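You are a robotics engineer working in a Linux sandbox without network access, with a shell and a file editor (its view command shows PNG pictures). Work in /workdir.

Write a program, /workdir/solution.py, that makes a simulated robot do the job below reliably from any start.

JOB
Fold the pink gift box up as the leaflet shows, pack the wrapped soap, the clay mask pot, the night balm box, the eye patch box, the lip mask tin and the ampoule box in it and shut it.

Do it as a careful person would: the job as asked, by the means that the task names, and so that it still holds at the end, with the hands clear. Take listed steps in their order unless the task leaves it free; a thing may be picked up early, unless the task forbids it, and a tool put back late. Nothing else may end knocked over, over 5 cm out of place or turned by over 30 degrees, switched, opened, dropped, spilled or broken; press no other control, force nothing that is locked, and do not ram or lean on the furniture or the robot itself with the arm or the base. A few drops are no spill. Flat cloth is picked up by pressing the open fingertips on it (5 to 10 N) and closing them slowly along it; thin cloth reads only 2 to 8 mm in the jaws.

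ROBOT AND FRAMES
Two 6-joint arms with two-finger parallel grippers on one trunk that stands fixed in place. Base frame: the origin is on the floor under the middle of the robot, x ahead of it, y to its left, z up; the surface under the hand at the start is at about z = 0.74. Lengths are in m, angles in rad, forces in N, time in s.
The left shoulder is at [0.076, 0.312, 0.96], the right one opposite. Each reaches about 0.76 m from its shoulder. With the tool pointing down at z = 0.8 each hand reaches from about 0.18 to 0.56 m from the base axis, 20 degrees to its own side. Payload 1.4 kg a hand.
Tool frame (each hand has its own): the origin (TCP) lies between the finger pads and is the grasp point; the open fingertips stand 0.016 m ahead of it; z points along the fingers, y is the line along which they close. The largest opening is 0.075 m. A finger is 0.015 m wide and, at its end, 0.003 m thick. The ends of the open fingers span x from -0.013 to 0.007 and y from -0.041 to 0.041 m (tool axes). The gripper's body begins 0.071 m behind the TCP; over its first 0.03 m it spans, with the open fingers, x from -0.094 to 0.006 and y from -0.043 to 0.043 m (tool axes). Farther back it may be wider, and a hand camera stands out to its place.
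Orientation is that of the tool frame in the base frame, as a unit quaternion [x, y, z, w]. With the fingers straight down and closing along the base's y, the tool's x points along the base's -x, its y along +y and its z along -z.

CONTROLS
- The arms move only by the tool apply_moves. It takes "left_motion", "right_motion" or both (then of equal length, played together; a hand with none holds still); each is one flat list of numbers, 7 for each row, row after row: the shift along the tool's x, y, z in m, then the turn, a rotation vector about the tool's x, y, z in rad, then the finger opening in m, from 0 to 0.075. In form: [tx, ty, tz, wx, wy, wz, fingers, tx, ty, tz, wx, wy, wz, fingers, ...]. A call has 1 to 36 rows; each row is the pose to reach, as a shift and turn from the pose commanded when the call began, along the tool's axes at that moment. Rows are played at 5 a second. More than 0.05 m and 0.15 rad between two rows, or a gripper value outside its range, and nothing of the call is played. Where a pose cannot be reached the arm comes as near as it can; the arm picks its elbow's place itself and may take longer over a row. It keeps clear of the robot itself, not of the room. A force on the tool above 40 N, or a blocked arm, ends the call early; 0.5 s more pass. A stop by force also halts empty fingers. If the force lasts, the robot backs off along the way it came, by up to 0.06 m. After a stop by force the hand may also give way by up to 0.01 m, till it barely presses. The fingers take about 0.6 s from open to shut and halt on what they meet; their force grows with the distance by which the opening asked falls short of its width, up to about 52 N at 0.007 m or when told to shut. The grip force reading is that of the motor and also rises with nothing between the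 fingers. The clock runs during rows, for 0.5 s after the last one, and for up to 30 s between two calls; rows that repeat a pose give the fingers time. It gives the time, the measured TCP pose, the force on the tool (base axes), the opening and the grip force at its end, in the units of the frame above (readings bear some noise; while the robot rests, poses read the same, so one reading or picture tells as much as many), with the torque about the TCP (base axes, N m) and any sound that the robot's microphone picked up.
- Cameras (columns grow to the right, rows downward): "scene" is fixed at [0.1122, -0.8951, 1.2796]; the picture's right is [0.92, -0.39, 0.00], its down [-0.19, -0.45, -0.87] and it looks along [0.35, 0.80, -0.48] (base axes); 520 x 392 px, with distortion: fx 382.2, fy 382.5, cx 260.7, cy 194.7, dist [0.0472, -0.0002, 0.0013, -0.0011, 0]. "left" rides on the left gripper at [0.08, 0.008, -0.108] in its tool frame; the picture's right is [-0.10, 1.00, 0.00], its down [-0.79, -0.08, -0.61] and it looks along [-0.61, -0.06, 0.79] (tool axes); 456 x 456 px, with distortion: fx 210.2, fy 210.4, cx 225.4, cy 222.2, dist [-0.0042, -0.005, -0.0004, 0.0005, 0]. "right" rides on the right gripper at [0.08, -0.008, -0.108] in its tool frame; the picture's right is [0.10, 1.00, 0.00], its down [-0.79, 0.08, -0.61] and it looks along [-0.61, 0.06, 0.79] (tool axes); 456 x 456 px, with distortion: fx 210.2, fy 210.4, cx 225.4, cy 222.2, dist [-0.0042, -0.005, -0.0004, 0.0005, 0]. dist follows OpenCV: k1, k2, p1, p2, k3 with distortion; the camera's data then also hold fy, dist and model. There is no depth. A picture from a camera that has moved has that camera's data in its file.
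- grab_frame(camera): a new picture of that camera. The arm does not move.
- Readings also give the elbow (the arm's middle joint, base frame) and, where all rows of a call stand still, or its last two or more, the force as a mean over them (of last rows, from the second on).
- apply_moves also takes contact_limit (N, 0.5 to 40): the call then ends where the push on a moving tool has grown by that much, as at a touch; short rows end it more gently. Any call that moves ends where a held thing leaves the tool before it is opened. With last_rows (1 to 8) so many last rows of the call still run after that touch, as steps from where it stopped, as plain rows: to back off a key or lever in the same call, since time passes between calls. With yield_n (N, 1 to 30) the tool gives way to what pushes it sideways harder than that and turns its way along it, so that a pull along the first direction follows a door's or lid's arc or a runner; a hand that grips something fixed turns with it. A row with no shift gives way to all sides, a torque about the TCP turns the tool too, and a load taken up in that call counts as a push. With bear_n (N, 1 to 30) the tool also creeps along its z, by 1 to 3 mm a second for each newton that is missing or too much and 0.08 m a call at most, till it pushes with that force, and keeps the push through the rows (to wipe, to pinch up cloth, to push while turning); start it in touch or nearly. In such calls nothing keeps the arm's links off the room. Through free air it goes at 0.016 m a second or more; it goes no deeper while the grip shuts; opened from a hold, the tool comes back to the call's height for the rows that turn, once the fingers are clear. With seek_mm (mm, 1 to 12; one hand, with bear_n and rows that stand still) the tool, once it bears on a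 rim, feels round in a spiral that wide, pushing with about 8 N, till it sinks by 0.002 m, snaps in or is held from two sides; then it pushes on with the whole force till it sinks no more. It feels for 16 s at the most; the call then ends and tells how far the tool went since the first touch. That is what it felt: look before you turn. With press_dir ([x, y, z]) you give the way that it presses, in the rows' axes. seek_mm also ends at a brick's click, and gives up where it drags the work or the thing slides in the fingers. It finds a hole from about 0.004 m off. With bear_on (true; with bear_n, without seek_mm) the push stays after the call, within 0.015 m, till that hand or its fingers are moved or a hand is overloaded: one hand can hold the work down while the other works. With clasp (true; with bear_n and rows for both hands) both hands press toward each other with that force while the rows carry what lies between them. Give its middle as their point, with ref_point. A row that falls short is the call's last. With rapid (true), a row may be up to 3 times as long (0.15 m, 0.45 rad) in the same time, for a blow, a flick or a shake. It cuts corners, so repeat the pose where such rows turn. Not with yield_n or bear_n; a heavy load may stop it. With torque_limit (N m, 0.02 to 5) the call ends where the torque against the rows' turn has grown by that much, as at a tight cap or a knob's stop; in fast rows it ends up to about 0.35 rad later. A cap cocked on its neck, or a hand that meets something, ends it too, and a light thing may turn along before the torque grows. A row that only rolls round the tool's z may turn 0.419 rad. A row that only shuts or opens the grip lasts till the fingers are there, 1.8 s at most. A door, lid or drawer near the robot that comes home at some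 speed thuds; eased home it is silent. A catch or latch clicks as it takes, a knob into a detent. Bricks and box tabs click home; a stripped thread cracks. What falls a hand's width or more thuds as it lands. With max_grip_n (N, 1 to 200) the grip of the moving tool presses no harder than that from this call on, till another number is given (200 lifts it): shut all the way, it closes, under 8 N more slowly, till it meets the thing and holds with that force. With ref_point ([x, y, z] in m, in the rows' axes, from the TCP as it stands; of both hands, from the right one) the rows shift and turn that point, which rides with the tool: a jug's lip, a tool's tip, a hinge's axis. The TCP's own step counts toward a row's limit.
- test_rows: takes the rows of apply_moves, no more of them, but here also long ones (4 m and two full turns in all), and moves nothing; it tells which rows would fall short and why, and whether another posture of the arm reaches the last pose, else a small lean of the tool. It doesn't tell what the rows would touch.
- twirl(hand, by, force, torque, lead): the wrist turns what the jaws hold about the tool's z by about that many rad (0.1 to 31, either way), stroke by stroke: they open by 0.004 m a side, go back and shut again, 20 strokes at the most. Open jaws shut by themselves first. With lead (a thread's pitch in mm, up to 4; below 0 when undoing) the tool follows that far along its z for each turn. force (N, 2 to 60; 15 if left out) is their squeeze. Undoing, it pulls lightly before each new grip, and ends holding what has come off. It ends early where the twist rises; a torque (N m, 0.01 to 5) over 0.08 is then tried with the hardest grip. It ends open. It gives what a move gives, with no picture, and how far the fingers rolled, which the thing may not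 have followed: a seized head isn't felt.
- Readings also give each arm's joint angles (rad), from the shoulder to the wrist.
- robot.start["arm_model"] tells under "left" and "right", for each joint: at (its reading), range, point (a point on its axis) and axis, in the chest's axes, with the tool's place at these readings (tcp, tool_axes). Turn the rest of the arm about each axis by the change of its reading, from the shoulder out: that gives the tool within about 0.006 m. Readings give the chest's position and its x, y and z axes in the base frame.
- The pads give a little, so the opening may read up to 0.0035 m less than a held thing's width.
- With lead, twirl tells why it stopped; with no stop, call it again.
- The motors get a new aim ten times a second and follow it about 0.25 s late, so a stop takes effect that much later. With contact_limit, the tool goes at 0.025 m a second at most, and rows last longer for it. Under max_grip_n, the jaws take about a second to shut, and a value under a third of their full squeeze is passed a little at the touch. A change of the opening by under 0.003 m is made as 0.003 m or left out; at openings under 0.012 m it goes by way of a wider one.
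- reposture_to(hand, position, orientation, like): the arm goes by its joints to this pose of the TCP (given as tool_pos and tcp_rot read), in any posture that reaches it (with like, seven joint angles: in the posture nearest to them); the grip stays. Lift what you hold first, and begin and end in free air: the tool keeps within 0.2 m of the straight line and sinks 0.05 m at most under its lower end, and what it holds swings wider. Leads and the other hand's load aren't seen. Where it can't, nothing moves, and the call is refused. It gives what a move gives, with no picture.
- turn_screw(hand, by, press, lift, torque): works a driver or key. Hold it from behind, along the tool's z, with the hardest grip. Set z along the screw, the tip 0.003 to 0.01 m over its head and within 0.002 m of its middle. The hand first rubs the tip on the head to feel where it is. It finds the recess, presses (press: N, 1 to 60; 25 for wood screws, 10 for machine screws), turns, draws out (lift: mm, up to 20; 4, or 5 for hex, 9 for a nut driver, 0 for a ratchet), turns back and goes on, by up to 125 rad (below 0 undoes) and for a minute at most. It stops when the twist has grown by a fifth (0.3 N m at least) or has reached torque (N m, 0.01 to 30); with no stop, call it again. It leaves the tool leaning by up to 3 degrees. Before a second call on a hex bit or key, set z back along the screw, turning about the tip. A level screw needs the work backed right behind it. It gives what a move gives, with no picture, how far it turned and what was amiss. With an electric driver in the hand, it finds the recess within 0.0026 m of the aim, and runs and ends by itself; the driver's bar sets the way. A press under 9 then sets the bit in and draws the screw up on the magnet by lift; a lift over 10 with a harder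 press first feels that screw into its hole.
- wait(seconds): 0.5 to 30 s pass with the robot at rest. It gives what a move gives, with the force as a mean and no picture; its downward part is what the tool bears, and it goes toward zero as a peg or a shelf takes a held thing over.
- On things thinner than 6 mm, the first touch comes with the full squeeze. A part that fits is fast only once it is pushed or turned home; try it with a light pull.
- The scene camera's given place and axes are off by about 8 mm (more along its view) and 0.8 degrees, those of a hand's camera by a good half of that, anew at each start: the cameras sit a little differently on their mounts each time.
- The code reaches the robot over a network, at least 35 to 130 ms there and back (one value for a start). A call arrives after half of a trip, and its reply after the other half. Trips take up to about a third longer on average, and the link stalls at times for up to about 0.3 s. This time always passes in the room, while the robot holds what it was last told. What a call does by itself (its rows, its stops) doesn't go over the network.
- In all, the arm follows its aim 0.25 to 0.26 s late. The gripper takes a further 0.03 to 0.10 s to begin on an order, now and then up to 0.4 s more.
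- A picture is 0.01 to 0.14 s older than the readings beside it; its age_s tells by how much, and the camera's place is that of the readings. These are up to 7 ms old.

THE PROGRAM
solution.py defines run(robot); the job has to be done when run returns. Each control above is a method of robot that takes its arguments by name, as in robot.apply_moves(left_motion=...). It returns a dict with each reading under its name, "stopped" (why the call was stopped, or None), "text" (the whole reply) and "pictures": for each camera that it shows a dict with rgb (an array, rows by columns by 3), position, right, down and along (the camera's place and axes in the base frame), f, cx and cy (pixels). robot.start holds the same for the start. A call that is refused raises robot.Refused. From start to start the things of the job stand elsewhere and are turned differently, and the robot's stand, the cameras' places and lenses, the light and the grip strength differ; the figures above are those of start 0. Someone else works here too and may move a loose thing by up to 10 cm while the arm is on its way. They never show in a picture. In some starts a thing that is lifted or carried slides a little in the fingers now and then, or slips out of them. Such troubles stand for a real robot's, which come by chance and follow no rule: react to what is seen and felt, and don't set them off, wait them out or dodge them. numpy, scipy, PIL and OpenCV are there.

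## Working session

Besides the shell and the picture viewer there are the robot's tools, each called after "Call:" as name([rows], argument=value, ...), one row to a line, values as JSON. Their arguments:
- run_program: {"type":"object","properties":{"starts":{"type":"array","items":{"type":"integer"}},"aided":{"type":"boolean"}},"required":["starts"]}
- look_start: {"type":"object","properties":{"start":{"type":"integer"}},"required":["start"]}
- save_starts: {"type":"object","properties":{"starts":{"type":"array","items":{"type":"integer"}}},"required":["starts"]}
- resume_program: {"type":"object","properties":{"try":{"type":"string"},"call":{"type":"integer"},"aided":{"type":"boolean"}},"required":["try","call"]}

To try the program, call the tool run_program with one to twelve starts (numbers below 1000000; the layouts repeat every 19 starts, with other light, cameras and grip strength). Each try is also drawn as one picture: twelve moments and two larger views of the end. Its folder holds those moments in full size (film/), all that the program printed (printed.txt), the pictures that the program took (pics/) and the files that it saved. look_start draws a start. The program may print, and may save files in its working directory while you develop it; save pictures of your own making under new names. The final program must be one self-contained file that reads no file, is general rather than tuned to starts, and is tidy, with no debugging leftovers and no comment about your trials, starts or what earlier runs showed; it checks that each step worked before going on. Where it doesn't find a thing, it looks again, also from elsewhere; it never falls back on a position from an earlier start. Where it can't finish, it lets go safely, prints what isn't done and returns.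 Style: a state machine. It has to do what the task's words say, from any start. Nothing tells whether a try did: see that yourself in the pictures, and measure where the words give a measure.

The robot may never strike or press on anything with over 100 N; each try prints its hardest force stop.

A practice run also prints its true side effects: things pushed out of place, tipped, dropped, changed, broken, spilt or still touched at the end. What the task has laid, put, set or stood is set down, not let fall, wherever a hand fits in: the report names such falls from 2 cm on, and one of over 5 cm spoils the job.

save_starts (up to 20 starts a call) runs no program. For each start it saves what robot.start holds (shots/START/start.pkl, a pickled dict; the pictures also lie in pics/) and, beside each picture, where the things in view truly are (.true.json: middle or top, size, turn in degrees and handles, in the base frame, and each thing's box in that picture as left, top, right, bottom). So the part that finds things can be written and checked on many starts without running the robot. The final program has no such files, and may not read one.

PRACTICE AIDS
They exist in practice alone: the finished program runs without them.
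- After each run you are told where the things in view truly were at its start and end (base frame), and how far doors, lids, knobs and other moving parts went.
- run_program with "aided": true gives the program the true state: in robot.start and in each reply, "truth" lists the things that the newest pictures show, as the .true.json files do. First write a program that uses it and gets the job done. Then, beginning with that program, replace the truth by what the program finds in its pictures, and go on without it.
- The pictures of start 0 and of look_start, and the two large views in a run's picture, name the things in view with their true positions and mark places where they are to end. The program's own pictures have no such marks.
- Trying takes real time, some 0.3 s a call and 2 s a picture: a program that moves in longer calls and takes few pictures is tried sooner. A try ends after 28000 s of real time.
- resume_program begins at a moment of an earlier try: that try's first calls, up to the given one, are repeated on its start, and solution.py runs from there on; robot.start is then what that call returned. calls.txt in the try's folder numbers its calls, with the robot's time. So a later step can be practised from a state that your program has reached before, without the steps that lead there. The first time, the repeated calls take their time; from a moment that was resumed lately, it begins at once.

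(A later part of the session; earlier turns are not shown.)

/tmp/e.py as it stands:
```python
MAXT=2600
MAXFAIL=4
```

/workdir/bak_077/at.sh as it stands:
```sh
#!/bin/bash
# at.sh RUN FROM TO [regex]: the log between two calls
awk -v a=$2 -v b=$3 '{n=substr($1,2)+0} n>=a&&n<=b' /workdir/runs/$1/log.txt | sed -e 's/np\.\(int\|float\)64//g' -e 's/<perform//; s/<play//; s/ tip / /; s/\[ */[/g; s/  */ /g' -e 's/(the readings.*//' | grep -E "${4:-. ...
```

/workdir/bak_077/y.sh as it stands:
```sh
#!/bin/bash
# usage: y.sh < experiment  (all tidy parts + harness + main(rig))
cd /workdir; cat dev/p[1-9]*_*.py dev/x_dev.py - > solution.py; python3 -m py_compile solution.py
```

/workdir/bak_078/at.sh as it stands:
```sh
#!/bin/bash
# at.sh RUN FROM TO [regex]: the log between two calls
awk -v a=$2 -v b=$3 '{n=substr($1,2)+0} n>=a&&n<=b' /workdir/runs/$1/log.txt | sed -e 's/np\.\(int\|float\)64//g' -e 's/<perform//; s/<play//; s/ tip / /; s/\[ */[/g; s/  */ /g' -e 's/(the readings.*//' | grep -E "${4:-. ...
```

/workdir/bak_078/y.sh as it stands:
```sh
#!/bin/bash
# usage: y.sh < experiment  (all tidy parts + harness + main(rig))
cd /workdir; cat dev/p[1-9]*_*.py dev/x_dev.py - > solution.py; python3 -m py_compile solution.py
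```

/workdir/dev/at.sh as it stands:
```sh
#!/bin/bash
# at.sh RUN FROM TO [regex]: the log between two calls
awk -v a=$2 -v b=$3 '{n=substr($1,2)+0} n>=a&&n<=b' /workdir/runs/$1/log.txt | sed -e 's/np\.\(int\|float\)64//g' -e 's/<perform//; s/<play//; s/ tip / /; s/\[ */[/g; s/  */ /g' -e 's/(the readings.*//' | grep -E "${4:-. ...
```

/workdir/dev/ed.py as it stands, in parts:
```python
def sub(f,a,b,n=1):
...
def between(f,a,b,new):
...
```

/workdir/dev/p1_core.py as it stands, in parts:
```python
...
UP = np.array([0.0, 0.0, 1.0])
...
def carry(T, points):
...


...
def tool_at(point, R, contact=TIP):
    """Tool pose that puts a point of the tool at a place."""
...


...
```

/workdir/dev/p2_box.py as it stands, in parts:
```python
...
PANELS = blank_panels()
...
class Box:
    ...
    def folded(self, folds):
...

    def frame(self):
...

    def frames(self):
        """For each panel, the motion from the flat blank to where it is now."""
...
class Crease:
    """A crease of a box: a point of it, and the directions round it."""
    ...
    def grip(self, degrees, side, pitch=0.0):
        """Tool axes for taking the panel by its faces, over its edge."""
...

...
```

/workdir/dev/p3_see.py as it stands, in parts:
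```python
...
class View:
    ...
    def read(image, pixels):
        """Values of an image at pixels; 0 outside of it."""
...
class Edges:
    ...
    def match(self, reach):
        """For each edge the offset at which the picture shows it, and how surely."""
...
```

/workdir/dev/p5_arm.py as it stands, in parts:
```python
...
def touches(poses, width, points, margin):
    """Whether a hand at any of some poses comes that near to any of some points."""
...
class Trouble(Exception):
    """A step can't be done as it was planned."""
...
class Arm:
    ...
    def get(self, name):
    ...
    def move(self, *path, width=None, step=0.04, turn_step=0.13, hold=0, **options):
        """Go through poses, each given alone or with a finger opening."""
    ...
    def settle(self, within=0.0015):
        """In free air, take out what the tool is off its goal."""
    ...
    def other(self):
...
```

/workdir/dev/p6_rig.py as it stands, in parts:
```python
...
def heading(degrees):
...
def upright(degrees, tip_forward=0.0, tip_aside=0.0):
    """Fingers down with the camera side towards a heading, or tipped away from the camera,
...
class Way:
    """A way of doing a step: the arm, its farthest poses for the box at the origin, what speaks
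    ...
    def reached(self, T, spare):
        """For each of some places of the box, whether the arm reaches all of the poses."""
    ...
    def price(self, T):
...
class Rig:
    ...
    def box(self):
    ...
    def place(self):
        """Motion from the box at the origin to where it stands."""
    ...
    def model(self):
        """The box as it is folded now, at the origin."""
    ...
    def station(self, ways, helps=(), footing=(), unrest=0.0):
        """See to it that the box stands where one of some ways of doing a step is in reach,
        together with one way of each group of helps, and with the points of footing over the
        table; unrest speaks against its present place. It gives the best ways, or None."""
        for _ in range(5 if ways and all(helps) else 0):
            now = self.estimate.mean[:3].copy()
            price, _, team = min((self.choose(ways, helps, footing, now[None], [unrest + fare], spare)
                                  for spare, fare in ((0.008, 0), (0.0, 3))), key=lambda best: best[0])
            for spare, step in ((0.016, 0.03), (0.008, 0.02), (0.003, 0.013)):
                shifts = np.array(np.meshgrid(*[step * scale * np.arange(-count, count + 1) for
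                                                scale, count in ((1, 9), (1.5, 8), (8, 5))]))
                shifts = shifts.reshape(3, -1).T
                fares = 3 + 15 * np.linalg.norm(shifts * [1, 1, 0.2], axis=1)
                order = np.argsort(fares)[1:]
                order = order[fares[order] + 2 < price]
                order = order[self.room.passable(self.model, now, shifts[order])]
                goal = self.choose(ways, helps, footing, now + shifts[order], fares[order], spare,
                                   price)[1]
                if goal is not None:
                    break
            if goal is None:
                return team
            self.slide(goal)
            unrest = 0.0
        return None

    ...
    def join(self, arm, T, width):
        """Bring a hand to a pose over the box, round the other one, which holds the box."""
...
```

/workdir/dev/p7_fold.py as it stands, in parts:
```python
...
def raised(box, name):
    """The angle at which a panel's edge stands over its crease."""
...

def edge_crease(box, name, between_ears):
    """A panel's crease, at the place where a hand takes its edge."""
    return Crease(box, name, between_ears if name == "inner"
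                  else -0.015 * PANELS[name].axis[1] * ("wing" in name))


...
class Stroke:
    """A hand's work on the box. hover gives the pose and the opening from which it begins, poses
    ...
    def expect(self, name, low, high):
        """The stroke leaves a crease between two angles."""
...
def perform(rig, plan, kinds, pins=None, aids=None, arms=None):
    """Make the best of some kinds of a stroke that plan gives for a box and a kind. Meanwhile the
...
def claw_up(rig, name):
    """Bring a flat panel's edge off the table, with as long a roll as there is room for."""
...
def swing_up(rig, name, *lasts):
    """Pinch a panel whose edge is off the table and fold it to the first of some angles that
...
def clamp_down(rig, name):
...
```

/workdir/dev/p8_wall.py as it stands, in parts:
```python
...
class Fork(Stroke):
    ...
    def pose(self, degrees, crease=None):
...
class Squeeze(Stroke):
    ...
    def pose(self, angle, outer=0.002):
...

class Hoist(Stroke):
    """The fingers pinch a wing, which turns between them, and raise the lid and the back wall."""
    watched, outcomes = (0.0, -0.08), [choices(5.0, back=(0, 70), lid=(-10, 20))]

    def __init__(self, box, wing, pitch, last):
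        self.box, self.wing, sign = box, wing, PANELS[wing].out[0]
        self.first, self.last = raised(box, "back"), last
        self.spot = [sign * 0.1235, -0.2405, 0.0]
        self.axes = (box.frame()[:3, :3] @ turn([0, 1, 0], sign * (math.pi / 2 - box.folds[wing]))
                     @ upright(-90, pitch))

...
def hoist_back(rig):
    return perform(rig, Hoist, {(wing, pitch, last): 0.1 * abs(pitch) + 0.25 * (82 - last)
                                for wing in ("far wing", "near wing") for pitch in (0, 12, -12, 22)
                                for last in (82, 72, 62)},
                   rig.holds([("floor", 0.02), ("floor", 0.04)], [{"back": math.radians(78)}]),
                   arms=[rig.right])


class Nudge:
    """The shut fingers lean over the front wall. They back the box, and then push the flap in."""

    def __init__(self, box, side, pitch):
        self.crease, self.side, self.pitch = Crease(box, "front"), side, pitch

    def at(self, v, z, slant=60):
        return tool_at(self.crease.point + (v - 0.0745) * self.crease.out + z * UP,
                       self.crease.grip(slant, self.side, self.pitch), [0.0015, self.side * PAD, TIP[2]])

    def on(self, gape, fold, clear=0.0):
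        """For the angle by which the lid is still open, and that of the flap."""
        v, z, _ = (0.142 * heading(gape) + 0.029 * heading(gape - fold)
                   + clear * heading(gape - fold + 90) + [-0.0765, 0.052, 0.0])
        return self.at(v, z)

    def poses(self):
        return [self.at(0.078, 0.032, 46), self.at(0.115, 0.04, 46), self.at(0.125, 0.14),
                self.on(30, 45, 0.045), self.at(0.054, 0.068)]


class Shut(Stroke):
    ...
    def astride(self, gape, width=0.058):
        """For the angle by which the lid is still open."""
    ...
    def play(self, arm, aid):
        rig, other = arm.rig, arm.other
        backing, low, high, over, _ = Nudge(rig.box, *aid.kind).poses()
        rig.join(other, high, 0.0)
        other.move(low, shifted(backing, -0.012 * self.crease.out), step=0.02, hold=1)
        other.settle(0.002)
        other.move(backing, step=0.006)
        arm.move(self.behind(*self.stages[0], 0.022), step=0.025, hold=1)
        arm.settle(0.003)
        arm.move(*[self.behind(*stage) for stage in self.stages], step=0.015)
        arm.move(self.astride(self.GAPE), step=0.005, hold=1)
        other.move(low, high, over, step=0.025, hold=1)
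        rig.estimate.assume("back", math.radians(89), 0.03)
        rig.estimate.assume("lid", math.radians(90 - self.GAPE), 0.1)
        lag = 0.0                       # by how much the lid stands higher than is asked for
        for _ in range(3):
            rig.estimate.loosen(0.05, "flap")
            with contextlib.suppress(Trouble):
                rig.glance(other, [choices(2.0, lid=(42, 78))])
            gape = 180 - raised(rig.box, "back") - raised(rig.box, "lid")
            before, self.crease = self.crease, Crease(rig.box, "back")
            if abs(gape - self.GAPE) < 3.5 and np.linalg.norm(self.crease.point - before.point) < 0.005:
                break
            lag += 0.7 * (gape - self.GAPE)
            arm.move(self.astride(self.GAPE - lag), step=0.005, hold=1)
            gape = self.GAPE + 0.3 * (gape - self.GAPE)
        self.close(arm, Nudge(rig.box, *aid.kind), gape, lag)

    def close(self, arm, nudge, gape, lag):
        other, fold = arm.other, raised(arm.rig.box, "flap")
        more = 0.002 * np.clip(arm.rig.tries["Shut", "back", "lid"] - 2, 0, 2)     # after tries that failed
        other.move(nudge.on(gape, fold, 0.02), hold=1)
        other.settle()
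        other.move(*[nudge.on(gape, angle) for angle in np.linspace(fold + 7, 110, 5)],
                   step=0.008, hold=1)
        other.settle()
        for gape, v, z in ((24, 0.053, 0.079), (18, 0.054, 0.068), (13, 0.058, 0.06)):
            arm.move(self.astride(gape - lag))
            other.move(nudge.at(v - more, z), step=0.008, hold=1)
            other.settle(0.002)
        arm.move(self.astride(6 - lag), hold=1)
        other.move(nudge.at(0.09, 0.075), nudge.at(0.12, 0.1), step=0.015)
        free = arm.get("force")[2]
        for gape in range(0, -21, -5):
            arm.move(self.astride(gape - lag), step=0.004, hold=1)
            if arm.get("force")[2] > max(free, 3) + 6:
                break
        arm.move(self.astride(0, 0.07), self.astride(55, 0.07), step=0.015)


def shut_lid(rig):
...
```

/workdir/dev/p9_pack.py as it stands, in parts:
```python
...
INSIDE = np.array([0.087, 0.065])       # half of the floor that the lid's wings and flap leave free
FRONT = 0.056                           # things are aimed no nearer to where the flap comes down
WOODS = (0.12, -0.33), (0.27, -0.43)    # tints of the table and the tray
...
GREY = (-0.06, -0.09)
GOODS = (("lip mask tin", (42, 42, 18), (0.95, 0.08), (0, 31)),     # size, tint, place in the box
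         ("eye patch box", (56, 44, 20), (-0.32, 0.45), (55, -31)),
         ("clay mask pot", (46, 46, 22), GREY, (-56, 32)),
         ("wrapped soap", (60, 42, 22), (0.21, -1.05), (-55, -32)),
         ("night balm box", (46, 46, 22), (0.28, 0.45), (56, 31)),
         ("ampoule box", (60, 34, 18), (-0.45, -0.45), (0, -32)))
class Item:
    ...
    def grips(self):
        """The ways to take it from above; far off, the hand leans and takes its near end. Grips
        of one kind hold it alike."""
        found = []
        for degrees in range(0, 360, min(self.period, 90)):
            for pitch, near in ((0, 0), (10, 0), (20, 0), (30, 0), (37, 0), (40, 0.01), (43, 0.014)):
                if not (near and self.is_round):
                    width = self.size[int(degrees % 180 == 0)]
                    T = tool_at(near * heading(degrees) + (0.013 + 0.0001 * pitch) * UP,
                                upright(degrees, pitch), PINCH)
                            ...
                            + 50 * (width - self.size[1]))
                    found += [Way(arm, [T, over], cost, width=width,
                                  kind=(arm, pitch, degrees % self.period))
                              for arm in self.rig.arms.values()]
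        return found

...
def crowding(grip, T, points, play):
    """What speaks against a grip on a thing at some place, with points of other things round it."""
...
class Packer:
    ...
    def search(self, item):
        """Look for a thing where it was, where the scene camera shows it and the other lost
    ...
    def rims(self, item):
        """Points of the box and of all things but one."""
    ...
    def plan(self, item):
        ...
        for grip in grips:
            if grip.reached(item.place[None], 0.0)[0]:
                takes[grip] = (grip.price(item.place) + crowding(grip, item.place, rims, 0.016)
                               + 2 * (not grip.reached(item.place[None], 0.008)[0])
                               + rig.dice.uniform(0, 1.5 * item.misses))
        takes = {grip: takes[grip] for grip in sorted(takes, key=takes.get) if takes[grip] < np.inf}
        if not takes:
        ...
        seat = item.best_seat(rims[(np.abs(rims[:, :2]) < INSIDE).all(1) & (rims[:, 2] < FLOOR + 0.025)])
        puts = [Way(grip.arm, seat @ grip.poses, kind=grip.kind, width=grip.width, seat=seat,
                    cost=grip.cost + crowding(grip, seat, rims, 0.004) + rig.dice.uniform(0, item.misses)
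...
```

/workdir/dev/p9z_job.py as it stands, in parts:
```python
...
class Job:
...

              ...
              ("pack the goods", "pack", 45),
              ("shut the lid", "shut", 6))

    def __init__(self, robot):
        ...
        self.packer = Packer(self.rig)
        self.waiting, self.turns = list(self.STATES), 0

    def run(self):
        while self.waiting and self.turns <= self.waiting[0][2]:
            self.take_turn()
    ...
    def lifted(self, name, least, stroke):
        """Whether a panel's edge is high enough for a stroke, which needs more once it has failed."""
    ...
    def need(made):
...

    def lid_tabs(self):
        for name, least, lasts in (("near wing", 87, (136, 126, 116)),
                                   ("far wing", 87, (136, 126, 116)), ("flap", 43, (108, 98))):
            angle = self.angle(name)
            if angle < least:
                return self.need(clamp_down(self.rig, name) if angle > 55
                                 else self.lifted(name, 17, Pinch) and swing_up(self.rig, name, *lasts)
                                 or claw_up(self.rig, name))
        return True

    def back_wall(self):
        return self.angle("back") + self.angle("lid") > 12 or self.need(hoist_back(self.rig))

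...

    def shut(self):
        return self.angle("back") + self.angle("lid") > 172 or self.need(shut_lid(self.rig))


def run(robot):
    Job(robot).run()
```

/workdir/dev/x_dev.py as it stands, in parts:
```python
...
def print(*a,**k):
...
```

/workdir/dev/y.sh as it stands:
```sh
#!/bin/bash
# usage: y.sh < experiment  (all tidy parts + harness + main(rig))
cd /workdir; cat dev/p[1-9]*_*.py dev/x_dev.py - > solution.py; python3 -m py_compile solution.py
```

```bash
cd /workdir; for s in 44 49 45; do n=$(grep -m1 "STROKE Shut" runs/079_start$s/log.txt | cut -d' ' -f1 | tr -d '#'); echo == $s; W=170 dev/at.sh 079_start$s $((n+8)) $((n+30)) " r |GLANCE|PRINT" | sed -e 's/ \(front\|top\|inner\|n.e\|f.e\)[= ][0-9/?]*//g' ; done
```

```text
== 44
#999 play r [367 -416 62] err [-3 -1 0] w 0.0 g 42 F [1 -1 0] [335 -150 0 y9 t0] far=91 lid=-1 flap=54 nw=92 fw=87
#1000 settle r [369 -416 61] err [-1 -1 -1] w 0.0 g 42 F [-4 3 1] [335 -150 0 y9 t0] far=91 lid=-1 flap=54 nw=92 fw=87
#1001 play r [350 -251 74] err [5 -28 17] w 75.0 g 0 F [-1 1 1] [335 -147 0 y9 t0] back=90 lid=10 nw=92
#1002 play r [346 -224 61] err [2 -1 5] w 75.0 g 0 F [-1 -12 13] [336 -140 0 y9 t0] back=91 lid=36 nw=92
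#1003 play r [349 -210 66] err [6 -4 3] w 57.9 g 0 F [2 -18 14] [338 -134 0 y10 t0] back=91 lid=36 nw=92
#1006 GLANCE BAD True 0.76 at 0.332 -0.135 9 err [-3.9 -6.9 -0.6] near 93/90? far 93/91? back 89/91 lid 38/36 flap 50/54 nw 95/92 fw 8
#1007 play r [344 -178 60] err [2 7 13] w 58.5 g 1 F [-1 -13 18] [332 -97 0 y11 t0] back=91 lid=33 flap=70 nw=92 fw=86
#1009 GLANCE BAD True 0.69 at 0.328 -0.108 10 err [-3.9 -9.2 -0.6] near 93/90? far 93/91? back 89/91 lid 41/33 flap 55/70 nw 95/92 fw 
#1010 play r [342 -158 36] err [3 -1 0] w 58.2 g 0 F [-2 -1 2] [323 -54 0 y11 t0] back=88 lid=17 flap=56 nw=92 fw=86
#1012 GLANCE BAD False 0.36 at 0.328 -0.108 10 err [5.1 -52.2 -0.6] near 93/90? far 93/91? back 89/88 lid 42/16 flap 55/56 nw 95/92 fw
#1013 play r [341 -152 31] err [2 5 7] w 58.5 g 1 F [-1 -4 9] [323 -50 0 y11 t0] back=90 lid=12 flap=56 nw=92 fw=86
#1019 close r [340 -149 30] err [1 9 11] w 58.5 g 2 F [-1 -5 12] [323 -47 0 y11 t0] back=90 lid=15 flap=55 nw=92 fw=86
== 49
#858 play r [384 -368 53] err [-2 -1 0] w 0.0 g 38 F [-1 0 2] [346 -104 0 y9 t0] near=89 far=92 lid=-1 flap=53 nw=94
#859 play r [360 -201 73] err [2 -29 16] w 74.5 g 0 F [0 1 2] [346 -104 0 y9 t0] back=90 lid=11 nw=94
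#860 play r [356 -173 61] err [-1 -2 5] w 74.5 g 0 F [-1 -12 13] [347 -97 0 y9 t0] back=91 lid=36 nw=94
#861 play r [358 -160 67] err [3 -5 4] w 57.3 g 0 F [-1 -20 16] [349 -91 0 y10 t0] back=91 lid=36 nw=94
#864 GLANCE BAD True 0.67 at 0.347 -0.082 10 err [-0.8 0.6 -0.7] near 91/89? far 93/92? back 89/91 lid 40/36 flap 51/53 nw 95/94 fw 90
#865 play r [355 -125 62] err [-2 7 13] w 58.1 g 1 F [-2 -12 17] [342 -50 0 y14 t0] back=91 lid=30 flap=78 nw=94 fw=88
#867 GLANCE BAD True 0.51 at 0.346 -0.086 12 err [3.9 -33.8 -2.1] near 91/89? far 93/92? back 89/91 lid 42/30 flap 52/78 nw 95/94 fw 9
#868 play r [354 -121 58] err [-4 14 21] w 58.5 g 2 F [-1 -14 22] [342 -48 0 y14 t0] back=91 lid=33 flap=75 nw=94 fw=88
#870 GLANCE BAD True 0.46 at 0.347 -0.082 11 err [4.2 -31.8 -2.7] near 91/89? far 93/92? back 89/91 lid 44/33 flap 56/75 nw 95/94 fw 9
#871 play r [354 -113 57] err [-4 18 29] w 58.9 g 3 F [0 -18 27] [340 -41 0 y15 t0] back=91 lid=31 flap=82 nw=94 fw=88
#878 close r [356 -114 48] err [-2 17 26] w 58.9 g 4 F [0 -14 24] [340 -37 0 y15 t0] back=91 lid=36 flap=150 nw=94 fw=88
== 45
#932 play r [357 -495 69] err [-5 0 -3] w 0.0 g 39 F [3 -4 -2] [362 -239 0 y1 t0] near=89 far=92 back=27 lid=4 flap=54 nw=94 fw=91
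#933 settle r [363 -495 71] err [0 0 -1] w 0.0 g 39 F [-1 2 -1] [362 -239 0 y1 t0] near=89 far=92 back=27 lid=4 flap=54 nw=94 fw=91
#934 play r [365 -324 71] err [3 -17 14] w 74.9 g 0 F [2 -5 -2] [362 -233 0 y1 t0] far=92 back=90 lid=27 nw=94 fw=91
#935 play r [366 -307 59] err [4 -1 3] w 74.9 g 0 F [-1 -3 4] [362 -233 0 y1 t0] back=90 lid=52 flap=53 nw=94 fw=91
#936 play r [366 -291 65] err [4 -1 2] w 57.6 g 0 F [2 -4 -1] [362 -232 0 y1 t0] back=90 lid=59 flap=53 nw=94 fw=91
#939 GLANCE good True 0.66 at 0.361 -0.237 0 err [-1.2 -3.1 -0.8] near 89/89 far 93/92 back 89/90 lid 61/58 flap 55/53 nw 96/94 fw 91/9
#945 close r [366 -290 62] err [4 -2 5] w 58.1 g 2 F [-2 -3 9] [362 -232 0 y1 t0] near=89 back=90 lid=61 flap=113 nw=94
#949 close r [367 -289 56] err [5 -1 5] w 58.3 g 3 F [-2 -5 10] [362 -232 0 y1 t0] far=92 back=90 lid=66 flap=121 nw=94
#951 close r [368 -289 53] err [6 -1 5] w 58.3 g 2 F [-3 -3 10] [362 -231 0 y1 t0] far=92 back=90 lid=71 flap=122 nw=94
#953 close r [369 -288 47] err [7 0 6] w 58.1 g 3 F [-2 -3 9] [363 -231 0 y1 t0] far=92 back=90 lid=77 flap=119 nw=94
```

```bash
cd /workdir; cat > /tmp/pv.py <<'E'
import sys,glob,re,numpy as np
half={'lip':(21,21),'eye':(22,28),'cla':(23,23),'wra':(21,30),'nig':(23,23),'amp':(17,30)}
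E=[];miss=0
for d in sorted(sum([glob.glob('/workdir/runs/'+a+'*') for a in sys.argv[1:]],[])):
    for l in open(d+'/log.txt'):
        w=l.split()
        if len(w)<2: continue
        if w[1] in('GLANCE','LOOK'): be=np.array(re.search(r'err \[(.*?)\]',l)[1].split(),float)
        if w[1]=='FETCH': seat='seat' in l
        if w[1]=='SEE' and w[2]=='deliver' and seat:
            n=w[3]; t=np.array(re.search(r'uvz \[(.*?)\]',l)[1].split(),float)
            m=re.search(r'\| '+n+r' (-?\d+),(-?\d+)',l.split('||')[0])
            if not m: miss+=1; e=None
            else: e=np.array([float(m[1]),float(m[2])])-be[:2]; E.append(e)
            ex=(abs(t[0])+half[n][0],t[1]+half[n][1])
            if ex[0]>83 or ex[1]>60 or e is not None and (abs(t[0]+e[0])+half[n][0]>85 or t[1]+e[1]+half[n][1]>62): print(d[-11:],n,t,'edge',ex,'err',e)
E=np.array(E); print(len(E),miss,E.mean(0),E.std(0),np.abs(E).max(0))
E
python3 /tmp/pv.py 078 079; python3 - <<'E'
import glob,re
o=[]
for d in sorted(glob.glob('/workdir/runs/07[789]*')):
    L=open(d+'/log.txt').read().split('\n')
    for i,l in enumerate(L):
        if 'STROKE Shut' in l and 'STROKE Shut' in ''.join(L[i-12:i]):
            F=[]
            for m in L[i:i+30]:
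                if 'GLANCE' in m or 'PRINT' in m: break
                if re.match(r'#\d+\s+play\S* r',m): F.append(re.search(r'F \[(.*?)\]',m)[1].split()[1:])
            if F: o.append(d[-10:]+' '+' '.join(','.join(f) for f in F[-2:]))
print('; '.join(o))
E
```

```text
078_start21 nig [54. 38. 13.] edge (np.float64(77.0), np.float64(61.0)) err None
078_start22 lip [-2. 40. 11.] edge (np.float64(23.0), np.float64(61.0)) err [-1.9 -4.3]
078_start22 nig [55. 39. 13.] edge (np.float64(78.0), np.float64(62.0)) err [-0.4 -9.2]
078_start26 nig [54. 45. 13.] edge (np.float64(77.0), np.float64(68.0)) err [-1.6 -7.9]
079_start39 nig [53. 46. 13.] edge (np.float64(76.0), np.float64(69.0)) err None
079_start46 eye [ 52. -32.  12.] edge (np.float64(74.0), np.float64(-4.0)) err [11.2  2.7]
079_start46 cla [-54.  40.  13.] edge (np.float64(77.0), np.float64(63.0)) err [-5.4 -3. ]
126 11 [-0.36428571 -2.07936508] [2.22826234 3.96993298] [11.2 19.7]
077_start0 -2,2 -1,-1; 077_start1 -2,2 -1,-3; 77_start11 -2,0 -1,0; 77_start11 0,0 -1,0; 77_start12 -1,3 -2,-2; 77_start13 -1,1 -2,0; 77_start13 -3,5 -1,-2; 77_start13 -4,6 0,-1; 77_start13 -3,4 -1,-4; 77_start13 -2,3 0,0; 077_start2 -4,1 -1,-2; 077_start3 -2,2 -2,-2; 077_start3 -8,22 -1,-3; 077_start5 -2,3 -2,-1; 077_start6 -4,5 -1,-3; 077_start6 -2,4 -2,-2; 077_start8 -4,1 -1,-2; 077_start8 -3,1 0,-2; 077_start8 -4,0 -1,-1; 077_start8 -1,2 -1,-1; 077_start9 -1,3 -2,-1; 78_start21 -3,3 -2,-1; 78_start21 0,2 -2,-1; 78_start21 -2,3 -2,1; 78_start21 -1,3 -2,0; 78_start22 -3,3 -3,-1; 78_start23 -2,4 -2,-2; 78_start23 -2,-2 -2,-3; 78_start26 -2,3 -2,-2; 78_start27 -4,3 -3,2; 78_start27 -3,3 -3,2; 78_start27 2,-3 -3,2; 78_start27 -3,3 -3,2; 78_start27 2,-3 -3,2; 78_start27 -3,2 -4,2; 78_start27 3,-3 -5,2; 78_start31 -3,2 -3,2; 78_start31 -2,2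 -2,1; 78_start33 -4,3 -3,3; 78_start33 -2,3 -3,1; 78_start33 -3,2 -3,1; 78_start34 -2,3 -2,-1; 78_start35 -2,2 -3,-2; 78_start36 -2,3 -3,0; 78_start37 -3,3 -1,-2; 79_start38 -2,2 -2,-2; 79_start39 -2,3 -2,-1; 79_start40 -2,3 -2,-1; 79_start43 -1,4 -2,-1; 79_start44 -12,13 -18,14; 79_start44 -10,11 -17,10; 79_start45 -3,4 -4,-1; 79_start46 -4,3 -2,2; 79_start47 -2,4 -2,-1; 79_start48 -2,4 -3,-1; 79_start49 -12,13 -20,16; 79_start49 -16,15 -21,18; 79_start51 -2,4 -2,-2
```

```bash
cd /workdir; cat > /tmp/ed3.py <<'E'
exec(open('/workdir/dev/ed.py').read())
sub('p7_fold.py','''def edge_crease(box, name, between_ears):
    """A panel's crease, at the place where a hand takes its edge."""
    return Crease(box, name, between_ears if name == "inner"
''','''def edge_crease(box, name, aside):
    """A panel's crease, at the place where a hand takes its edge: between ears or wings, that is
    a little aside, to make room for the palm."""
    return Crease(box, name, aside if name in ("inner", "flap")
''')
sub('p8_wall.py','''        self.box, self.wing, sign = box, wing, PANELS[wing].out[0]
        self.first, self.last = raised(box, "back"), last
        self.spot = [sign * 0.1235, -0.2405, 0.0]
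''','''        box = box.folded({wing: box.folds[wing] + 0.15})        # held inwards, it stays folded
        self.box, self.wing, sign = box, wing, PANELS[wing].out[0]
        self.first, self.last = raised(box, "back"), last
        self.spot = WING_CORNER * [sign, 1, 1]
''')
sub('p8_wall.py','''class Hoist(Stroke):''','''WINGS = ("far wing", "near wing")
WING_CORNER = np.array([0.1235, -0.2405, 0.0])      # where a hand takes a wing, in the flat blank


class Hoist(Stroke):''')
sub('p8_wall.py','''for wing in ("far wing", "near wing") for pitch in (0, 12, -12, 22)''','''for wing in WINGS for pitch in (0, 12, -12, 22)''')
sub('p8_wall.py','''class Nudge:''','''class Tap(Stroke):
    """The shut fingers push a wing inwards, so that it passes inside the side."""

    def __init__(self, box, name, aside, pitch):
        sign = PANELS[name].out[0]
        self.spot = carry(box.frames()[name], WING_CORNER * [sign, 1, 1])
        self.inward = -sign * box.frame()[:3, 0]
        self.axes = box.frame()[:3, :3] @ upright(90 + 90 * sign + aside, pitch)
        self.expect(name, 80, 105)

    def poses(self):
        return [tool_at(self.spot + depth * self.inward + height * UP, self.axes)
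                for depth, height in ((-0.025, 0.075), (-0.025, 0.0), (0.016, 0.0))]

    def hover(self):
        return self.poses()[0], 0.0

    def play(self, arm):
        over, beside, within = self.poses()
        arm.move(beside, step=0.02, hold=1)
        arm.settle(0.003)
        arm.move(within, beside, step=0.006)
        arm.move(over)


def tap_wing(rig, name):
    return perform(rig, lambda box, *kind: Tap(box, name, *kind),
                   {(aside, pitch): 0.02 * abs(aside) + 0.1 * abs(pitch)
                    for aside in (0, 45, -45, 90, -90) for pitch in (0, 15, -15, -30)
                    if not touches(Tap(rig.model, name, aside, pitch).poses(), 0.0,
                                   rig.model.rims(name, "lid"), 0.003)}, arms=[rig.right])


class Nudge:''')
sub('p8_wall.py','''        arm.move(self.astride(self.GAPE), step=0.005, hold=1)
        other.move(low, high, over, step=0.025, hold=1)
''','''        arm.move(self.astride(self.GAPE), step=0.005, hold=1)
        if arm.get("force")[2] > 8:
            self.give_up(arm)
        other.move(low, high, over, step=0.025, hold=1)
''')
sub('p8_wall.py','''            lag += 0.7 * (gape - self.GAPE)
''','''            if abs(gape - self.GAPE) > 14:
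                self.give_up(arm)
            lag = np.clip(lag + 0.7 * (gape - self.GAPE), -9, 9)
''')
sub('p8_wall.py','''    def close(self, arm, nudge, gape, lag):''','''    def give_up(self, arm):
        arm.move(self.astride(55, 0.07), self.astride(65, 0.07), step=0.015)
        raise Trouble("the lid doesn't come down")

    def close(self, arm, nudge, gape, lag):''')
sub('p6_rig.py','''        now = self.estimate.mean[:3].copy()
        stops =''','''        if self.estimate.angle("back") + self.estimate.angle("lid") > 125:
            raise Trouble("the lid is in the way of moving the box")
        now = self.estimate.mean[:3].copy()
        stops =''')
sub('p9_pack.py','FRONT = 0.056 ','FRONT = 0.055 ')
sub('p9_pack.py','(0, 31)),     #','(0, 30)),     #')
sub('p9_pack.py','(-56, 32)','(-56, 30)')
sub('p9_pack.py','(56, 31)','(56, 30)')
sub('p9_pack.py','(55, -31)','(55, -32)')
sub('p9_pack.py','''                    found += [Way(arm, [T, over], cost, width=width,
''','''                    short = pose(p=-(0.0007 + 0.00016 * pitch) * heading(degrees))  # a leaning hand overshoots
                    found += [Way(arm, [T, over], cost, width=width, puts=short @ [T, over],
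''')
sub('p9_pack.py','''        puts = [Way(grip.arm, seat @ grip.poses, kind''','''        puts = [Way(grip.arm, seat @ grip.puts, kind''')
sub('p9_pack.py','''            if grip.reached(item.place[None], 0.0)[0]:
                takes[grip] = (grip.price(item.place) + crowding(grip, item.place, rims, 0.016)
                               + 2 * (not grip.reached(item.place[None], 0.008)[0])
                               + rig.dice.uniform(0, 1.5 * item.misses))
''','''            if grip.reached(item.place[None], -0.008)[0]:
                takes[grip] = (grip.price(item.place) + crowding(grip, item.place, rims, 0.016)
                               + sum(cost * (not grip.reached(item.place[None], spare)[0])
                                     for spare, cost in ((0.008, 2), (0.0, 12)))
                               + rig.dice.uniform(0, 1.5 * item.misses))
''')
sub('p9z_job.py','''("shut the lid", "shut", 6))''','''("shut the lid", "shut", 13))''')
sub('p9z_job.py','''        self.waiting, self.turns = list(self.STATES), 0

''','''        self.waiting, self.turns = list(self.STATES), 0
        self.tapped = set()                 # the wings that were pushed in since the last try to shut

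''')
between('p9z_job.py','    def lid_tabs(self):','    def back_wall','''    def lid_tabs(self):
        for name in (*WINGS[::-1], "flap"):
            least, lasts = ((43, (108, 98)) if name == "flap" else
                            (93 if self.rig.tries["Clamp", name] < 4 else 87, (136, 126, 116)))
            angle = self.angle(name)
            if angle < least:
                return self.need(clamp_down(self.rig, name) if angle > 55
                                 else self.lifted(name, 17, Pinch) and swing_up(self.rig, name, *lasts)
                                 or claw_up(self.rig, name))
        return True

''')
between('p9z_job.py','    def shut(self):','\n\ndef run','''    def shut(self):
        slant = self.angle("back") + self.angle("lid")
        if slant > 176:
            return True
        if slant > 165:
            self.rig.unseen = self.rig.right, Stroke()
            raise Trouble("something holds the lid up")
        for name in WINGS:
            if (slant < 120 and name not in self.tapped
                    and self.angle(name) < 91 + 3 * self.rig.tries["Shut", "back", "lid"]):
                self.tapped.add(name)
                return self.need(tap_wing(self.rig, name))
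        self.tapped = set()
        return self.need(shut_lid(self.rig))
''')
E
cat dev/ed.py; python3 /tmp/ed3.py; tail -25 dev/p9z_job.py; cat /tmp/dry.py
```

```text
def sub(f,a,b,n=1):
    f='/workdir/dev/'+f; s=open(f).read(); assert s.count(a)>=1,(f,a[:60]); assert n==0 or s.count(a)==n,(f,a[:60],s.count(a)); open(f,'w').write(s.replace(a,b))
def between(f,a,b,new):
    f='/workdir/dev/'+f; s=open(f).read(); assert s.count(a)==1,(f,a,s.count(a)); i=s.index(a); j=s.index(b,i+1) if b else len(s); open(f,'w').write(s[:i]+new+s[j:])

    def back_wall(self):
        return self.angle("back") + self.angle("lid") > 12 or self.need(hoist_back(self.rig))

    def pack(self):
        return self.packer.step()

    def shut(self):
        slant = self.angle("back") + self.angle("lid")
        if slant > 176:
            return True
        if slant > 165:
            self.rig.unseen = self.rig.right, Stroke()
            raise Trouble("something holds the lid up")
        for name in WINGS:
            if (slant < 120 and name not in self.tapped
                    and self.angle(name) < 91 + 3 * self.rig.tries["Shut", "back", "lid"]):
                self.tapped.add(name)
                return self.need(tap_wing(self.rig, name))
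        self.tapped = set()
        return self.need(shut_lid(self.rig))


def run(robot):
    Job(robot).run()
exec(open('/workdir/dev/lib.py').read())
PREP=pickle.load(open('/tmp/prep.pkl','rb'))
def dry(k):
    r=R_(); r.start=start(k); job=Job(r); rig=job.rig; E=rig.estimate; out=[]; t0=time.time()
    pic,T,b=PREP[k]; v=View(pic); v.pose=T; E.place(Box(*b),0.001); rig.room=Room(v,rig.box)
    def slide(goal): out.append('>%.0f,%.0f,%.0f'%(goal[0]*100,goal[1]*100,np.degrees(goal[2]))); E.mean[:3]=goal
    rig.slide=slide
    def setf(**f):
        for n,a in f.items(): E.mean[SLOT[n]]=np.radians(a)
    def perform(rig,plan,kinds,pins=None,aids=None,arms=None):
        t=time.time(); strokes={kind:plan(rig.model,*kind) for kind in kinds}
        ways=[Way(arm,s.poses(),kinds[kind],kind=kind,elbow=s.elbow) for kind,s in strokes.items() for arm in arms or rig.arms.values()]
        team=rig.station(ways,[g for g in (pins,aids) if g is not None],strokes[ways[0].kind].footing)
        s=strokes[ways[0].kind]; n=type(s).__name__; t=time.time()-t; slow='(%.0fs)'%t if t>8 else ''
        if not team: out.append('NO-'+n+slow); return False
        c=sum(w.cost for w in team); g=''
        if len(team)>1: g='/%.0f'%(1000*min(arms_apart(team[0].arm.kin.balls(rig.place@team[0].poses[h.beside]),h.arm.kin.balls(rig.place@h.poses[h.own])) for h in team[1:]))
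        out.append(n[:2]+(team[0].arm.hand[0] if arms is None else '')+'%.0f'%c+g+slow); name=list(s.outcomes[0][0])[0]
        f={'Claw':{name:20},'Scoop':{name:90},'Fork':{name:79},'Squeeze':{name:94},'Lift':dict(front=31,inner=66,top=6),'Tuck':dict(front=90,top=86,inner=94),'Pinch':{name:48 if name=='flap' else 70},'Clamp':{name:93},'Hoist':dict(back=22),'Shut':dict(back=88,lid=92)}[n]
        setf(**f); return True
    globals()['perform']=perform
    for _,state,most in Job.STATES[1:]:
        if state=='pack': continue
        try:
            while not getattr(job,state)(): pass
        except Trouble as e: out.append('TROUBLE'); break
        out.append('|')
    print(k,'%.0f,%.0f,%.0f'%(b[0]*100,b[1]*100,np.degrees(b[2])),' '.join(out),'%.0fs'%(time.time()-t0),flush=True)
for k in eval(sys.argv[1]): dry(k)
```

```bash
cd /workdir; sed -i "s/'Hoist':dict(back=22),/'Hoist':dict(back=24),'Tap':{name:96},/; s/'Clamp':{name:93}/'Clamp':{name:93.5 if k%2 or 1 else 0}/" /tmp/dry.py; sed -i "s/        if state=='pack': continue/        if state=='pack': setf(**{'near wing':89,'far wing':89}); continue/" /tmp/dry.py; (python3 /tmp/dry.py "range(0,19,2)" > /tmp/d0.txt 2>&1 &  python3 /tmp/dry.py "range(1,19,2)" > /tmp/d1.txt 2>&1; wait); cat /tmp/d0.txt /tmp/d1.txt | awk -F'|' '{print substr($1,1,16), $4,"|",$5,"|",$6,"|",$7}'
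```

```text
0 42,-21,4 Cl0 S  Cl0 >35,-25,27 Pi3 Cl1 >35,-21,13 Cl0 >29,-21,4 Pi0 Cl0 >32,-21,4 Cl0 Pi0  |  >35,-12,4 Ho2/43  |  Ta1 Ta2 Sh2/49  |  7s
2 38,-12,-28 >44  Cl0 >32,-17,27 Pi3 Cl0 Cl0 >30,-20,-1 Pi0 Cl0 >33,-20,-1 Cl0 Pi0  |  >36,-15,-1 Ho2/42  |  Ta1 Ta1 Sh2/49  |  7s
4 37,-28,-15 >43  Cl3 >34,-23,26 Pi3 Cl1 >34,-19,13 Cl0 >32,-21,7 Pi3 Cl0 Cl0 Pi0  |  >38,-16,7 Ho1/23  |  Ta2 Ta1 Sh2/49  |  8s
6 36,-22,1 >39,-  >42,-10,-4 Cl0 >33,-28,24 Pi3 Cl0 >33,-28,-4 Cl0 >31,-22,-4 Pi0 Cl0 >31,-22,10 Cl0 Pi0  |  >37,-13,-4 Ho2/40  |  Ta1 Ta2 Sh0/48  |  8s
8 49,-12,-22 >52  Cl4 >39,-21,37 Pi6 Cl2 >39,-21,10 Cl0 >48,-17,-45 Pi0 Cl0 >51,-17,-18 Cl0 Pi0  |  >45,-8,-4 Ho4/34  |  Ta2 Ta2 Sh0/48  |  8s
10 44,-23,-14 >4  >35,-23,41 Cl1 Pi3 Cl1 >35,-14,27 Cl0 >47,-14,-42 Pi0 Cl0 >53,-14,-28 Cl0 Pi0  |  >44,-9,-14 Ho3/27  |  Ta2 Ta1 Sh2/49  |  7s
12 40,-15,-7 >43  Cl3 Pi8 Cl1 >40,-15,7 Cl0 >43,-11,-34 Pi0 Cl0 >43,-11,-20 Cl0 Pi0  |  Ho4/42  |  Ta0 Ta1 Sh2/49  |  8s
14 40,-10,1 >43,  >46,-10,-13 Cl0 Pi5 Cl0 Cl1 >40,-5,-27 Pi0 Cl0 >40,-5,-13 Cl0 Pi0  |  Ho2/32  |  Ta0 Ta1 Sh0/48  |  7s
16 39,-26,-21 >4  Cl1 >33,-23,25 Pi3 Cl0 >33,-19,11 Cl0 Pi3 Cl0 Cl0 Pi0  |  >39,-14,11 Ho1/26  |  Ta2 Ta1 Sh3/49  |  7s
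18 32,-25,4 >41,  >44,-16,-10 Cl0 >32,-16,31 Pi3 Cl0 >32,-12,31 Cl0 >30,-18,4 Pi0 Cl0 >33,-18,4 Cl0 Pi0  |  >36,-13,4 Ho2/43  |  Ta1 Ta1 Sh2/49  |  8s
1 41,-15,0 >47,-  Cl1 Pi5 Cl1 Cl3 >45,-15,-36 Pi0 Cl0 >48,-15,-22 Cl0 Pi0  |  >48,-6,-9 Ho3/27  |  >45,-6,-22 Ta0 Ta1 Sh2/49  |  8s
3 39,-29,19 Cl0   >45,-15,-8 Cl0 Pi8 Cl0 Cl0 >30,-29,6 Pi3 Cl0 Cl0 Pi0  |  >33,-15,6 Ho4/47  |  Ta0 Ta1 Sh2/49  |  8s
5 44,-20,-4 Cl0   >44,-11,-9 Cl0 >50,-6,-22 >50,-4,-28 Pi0 Cl0 Cl0 >50,-4,-42 Pi0 Cl0 Cl0 Pi3  |  Ho4/31  |  Ta0 Ta0 >41,-4,-15 Sh0/48  |  8s
7 45,-31,5 >42,-  Cl3 >33,-22,32 Pi3 Cl1 >33,-18,18 Cl0 >31,-18,0 Pi0 Cl0 Cl0 Pi0  |  Ho5/27  |  Ta0 Ta1 >34,-18,0 Sh2/49  |  7s
9 40,-28,-6 Cl0   >46,-13,-11 Cl0 Pi8 Cl0 Cl3 >49,-17,-52 Pi0 Cl0 >49,-17,-38 Cl0 Pi0  |  >40,-13,-11 Ho4/40  |  Ta1 Ta2 Sh0/48  |  7s
11 41,-21,13 >44  Cl3 Pi5 Cl1 Cl3 >47,-17,-42 Pi0 Cl0 >47,-17,-28 Cl0 Pi0  |  >38,-12,-1 Ho2/41  |  Ta2 Ta2 Sh2/49  |  8s
13 45,-23,-14 Cl  Cl0 Pi5 Cl0 Cl0 >42,-10,-28 Pi0 Cl0 >42,-10,-14 Cl0 Pi0  |  Ho3/27  |  Ta1 Ta1 Sh2/49  |  7s
15 50,-22,-5 >50  Cl4 Pi8 Cl2 >41,-12,-5 Cl0 >47,-12,-46 Pi0 Cl0 >50,-12,-18 Cl0 Pi0  |  >41,-7,-5 Ho2/37  |  Ta2 Ta2 Sh0/48  |  9s
17 42,-18,0 Cl0   Cl0 >33,-21,37 Pi3 Cl1 >33,-17,23 Cl0 Pi6 Cl0 Cl0 Pi3  |  >36,-8,23 Ho1/30  |  >33,-8,23 Ta2 Ta1 Sh4/48  |  7s
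```

```bash
cd /workdir; dev/y.sh < /tmp/e.py; sed -i 's/self.angle(name) < 91 + 3 \*/self.angle(name) < 120 + 3 */' solution.py; grep -c "120 + 3" solution.py; mkdir -p bak_080; cp dev/p*.py bak_080/; python3 /tmp/dryp.py "[15,1,8]" | cut -c1-400
```

```text
1
15 50,-22,-5 lipl0@44,2 lipr0(0) eyel0@40,8 eyer0(0) clal30@50,-4 clar0(1) wral30@46,0 wrar0(0) nigl43@50,-4 nigr0(1) ampl43@50,-4 ampr0(0) 16s
1 41,-15,0 lipl20(2) eyel0@36,10 eyer0(0) clal20(2) >38,-10,-13 wral10(1) nigl30(7) ampl30(5) 8s
8 49,-12,-22 lipl0@40,8 lipr0(0) eyel0@40,6 eyer10(2) clal20(2) wral30@40,8 wrar0(0) nigl40@50,4 nigr20(2) ampl40@42,6 ampr0(0) 12s
```

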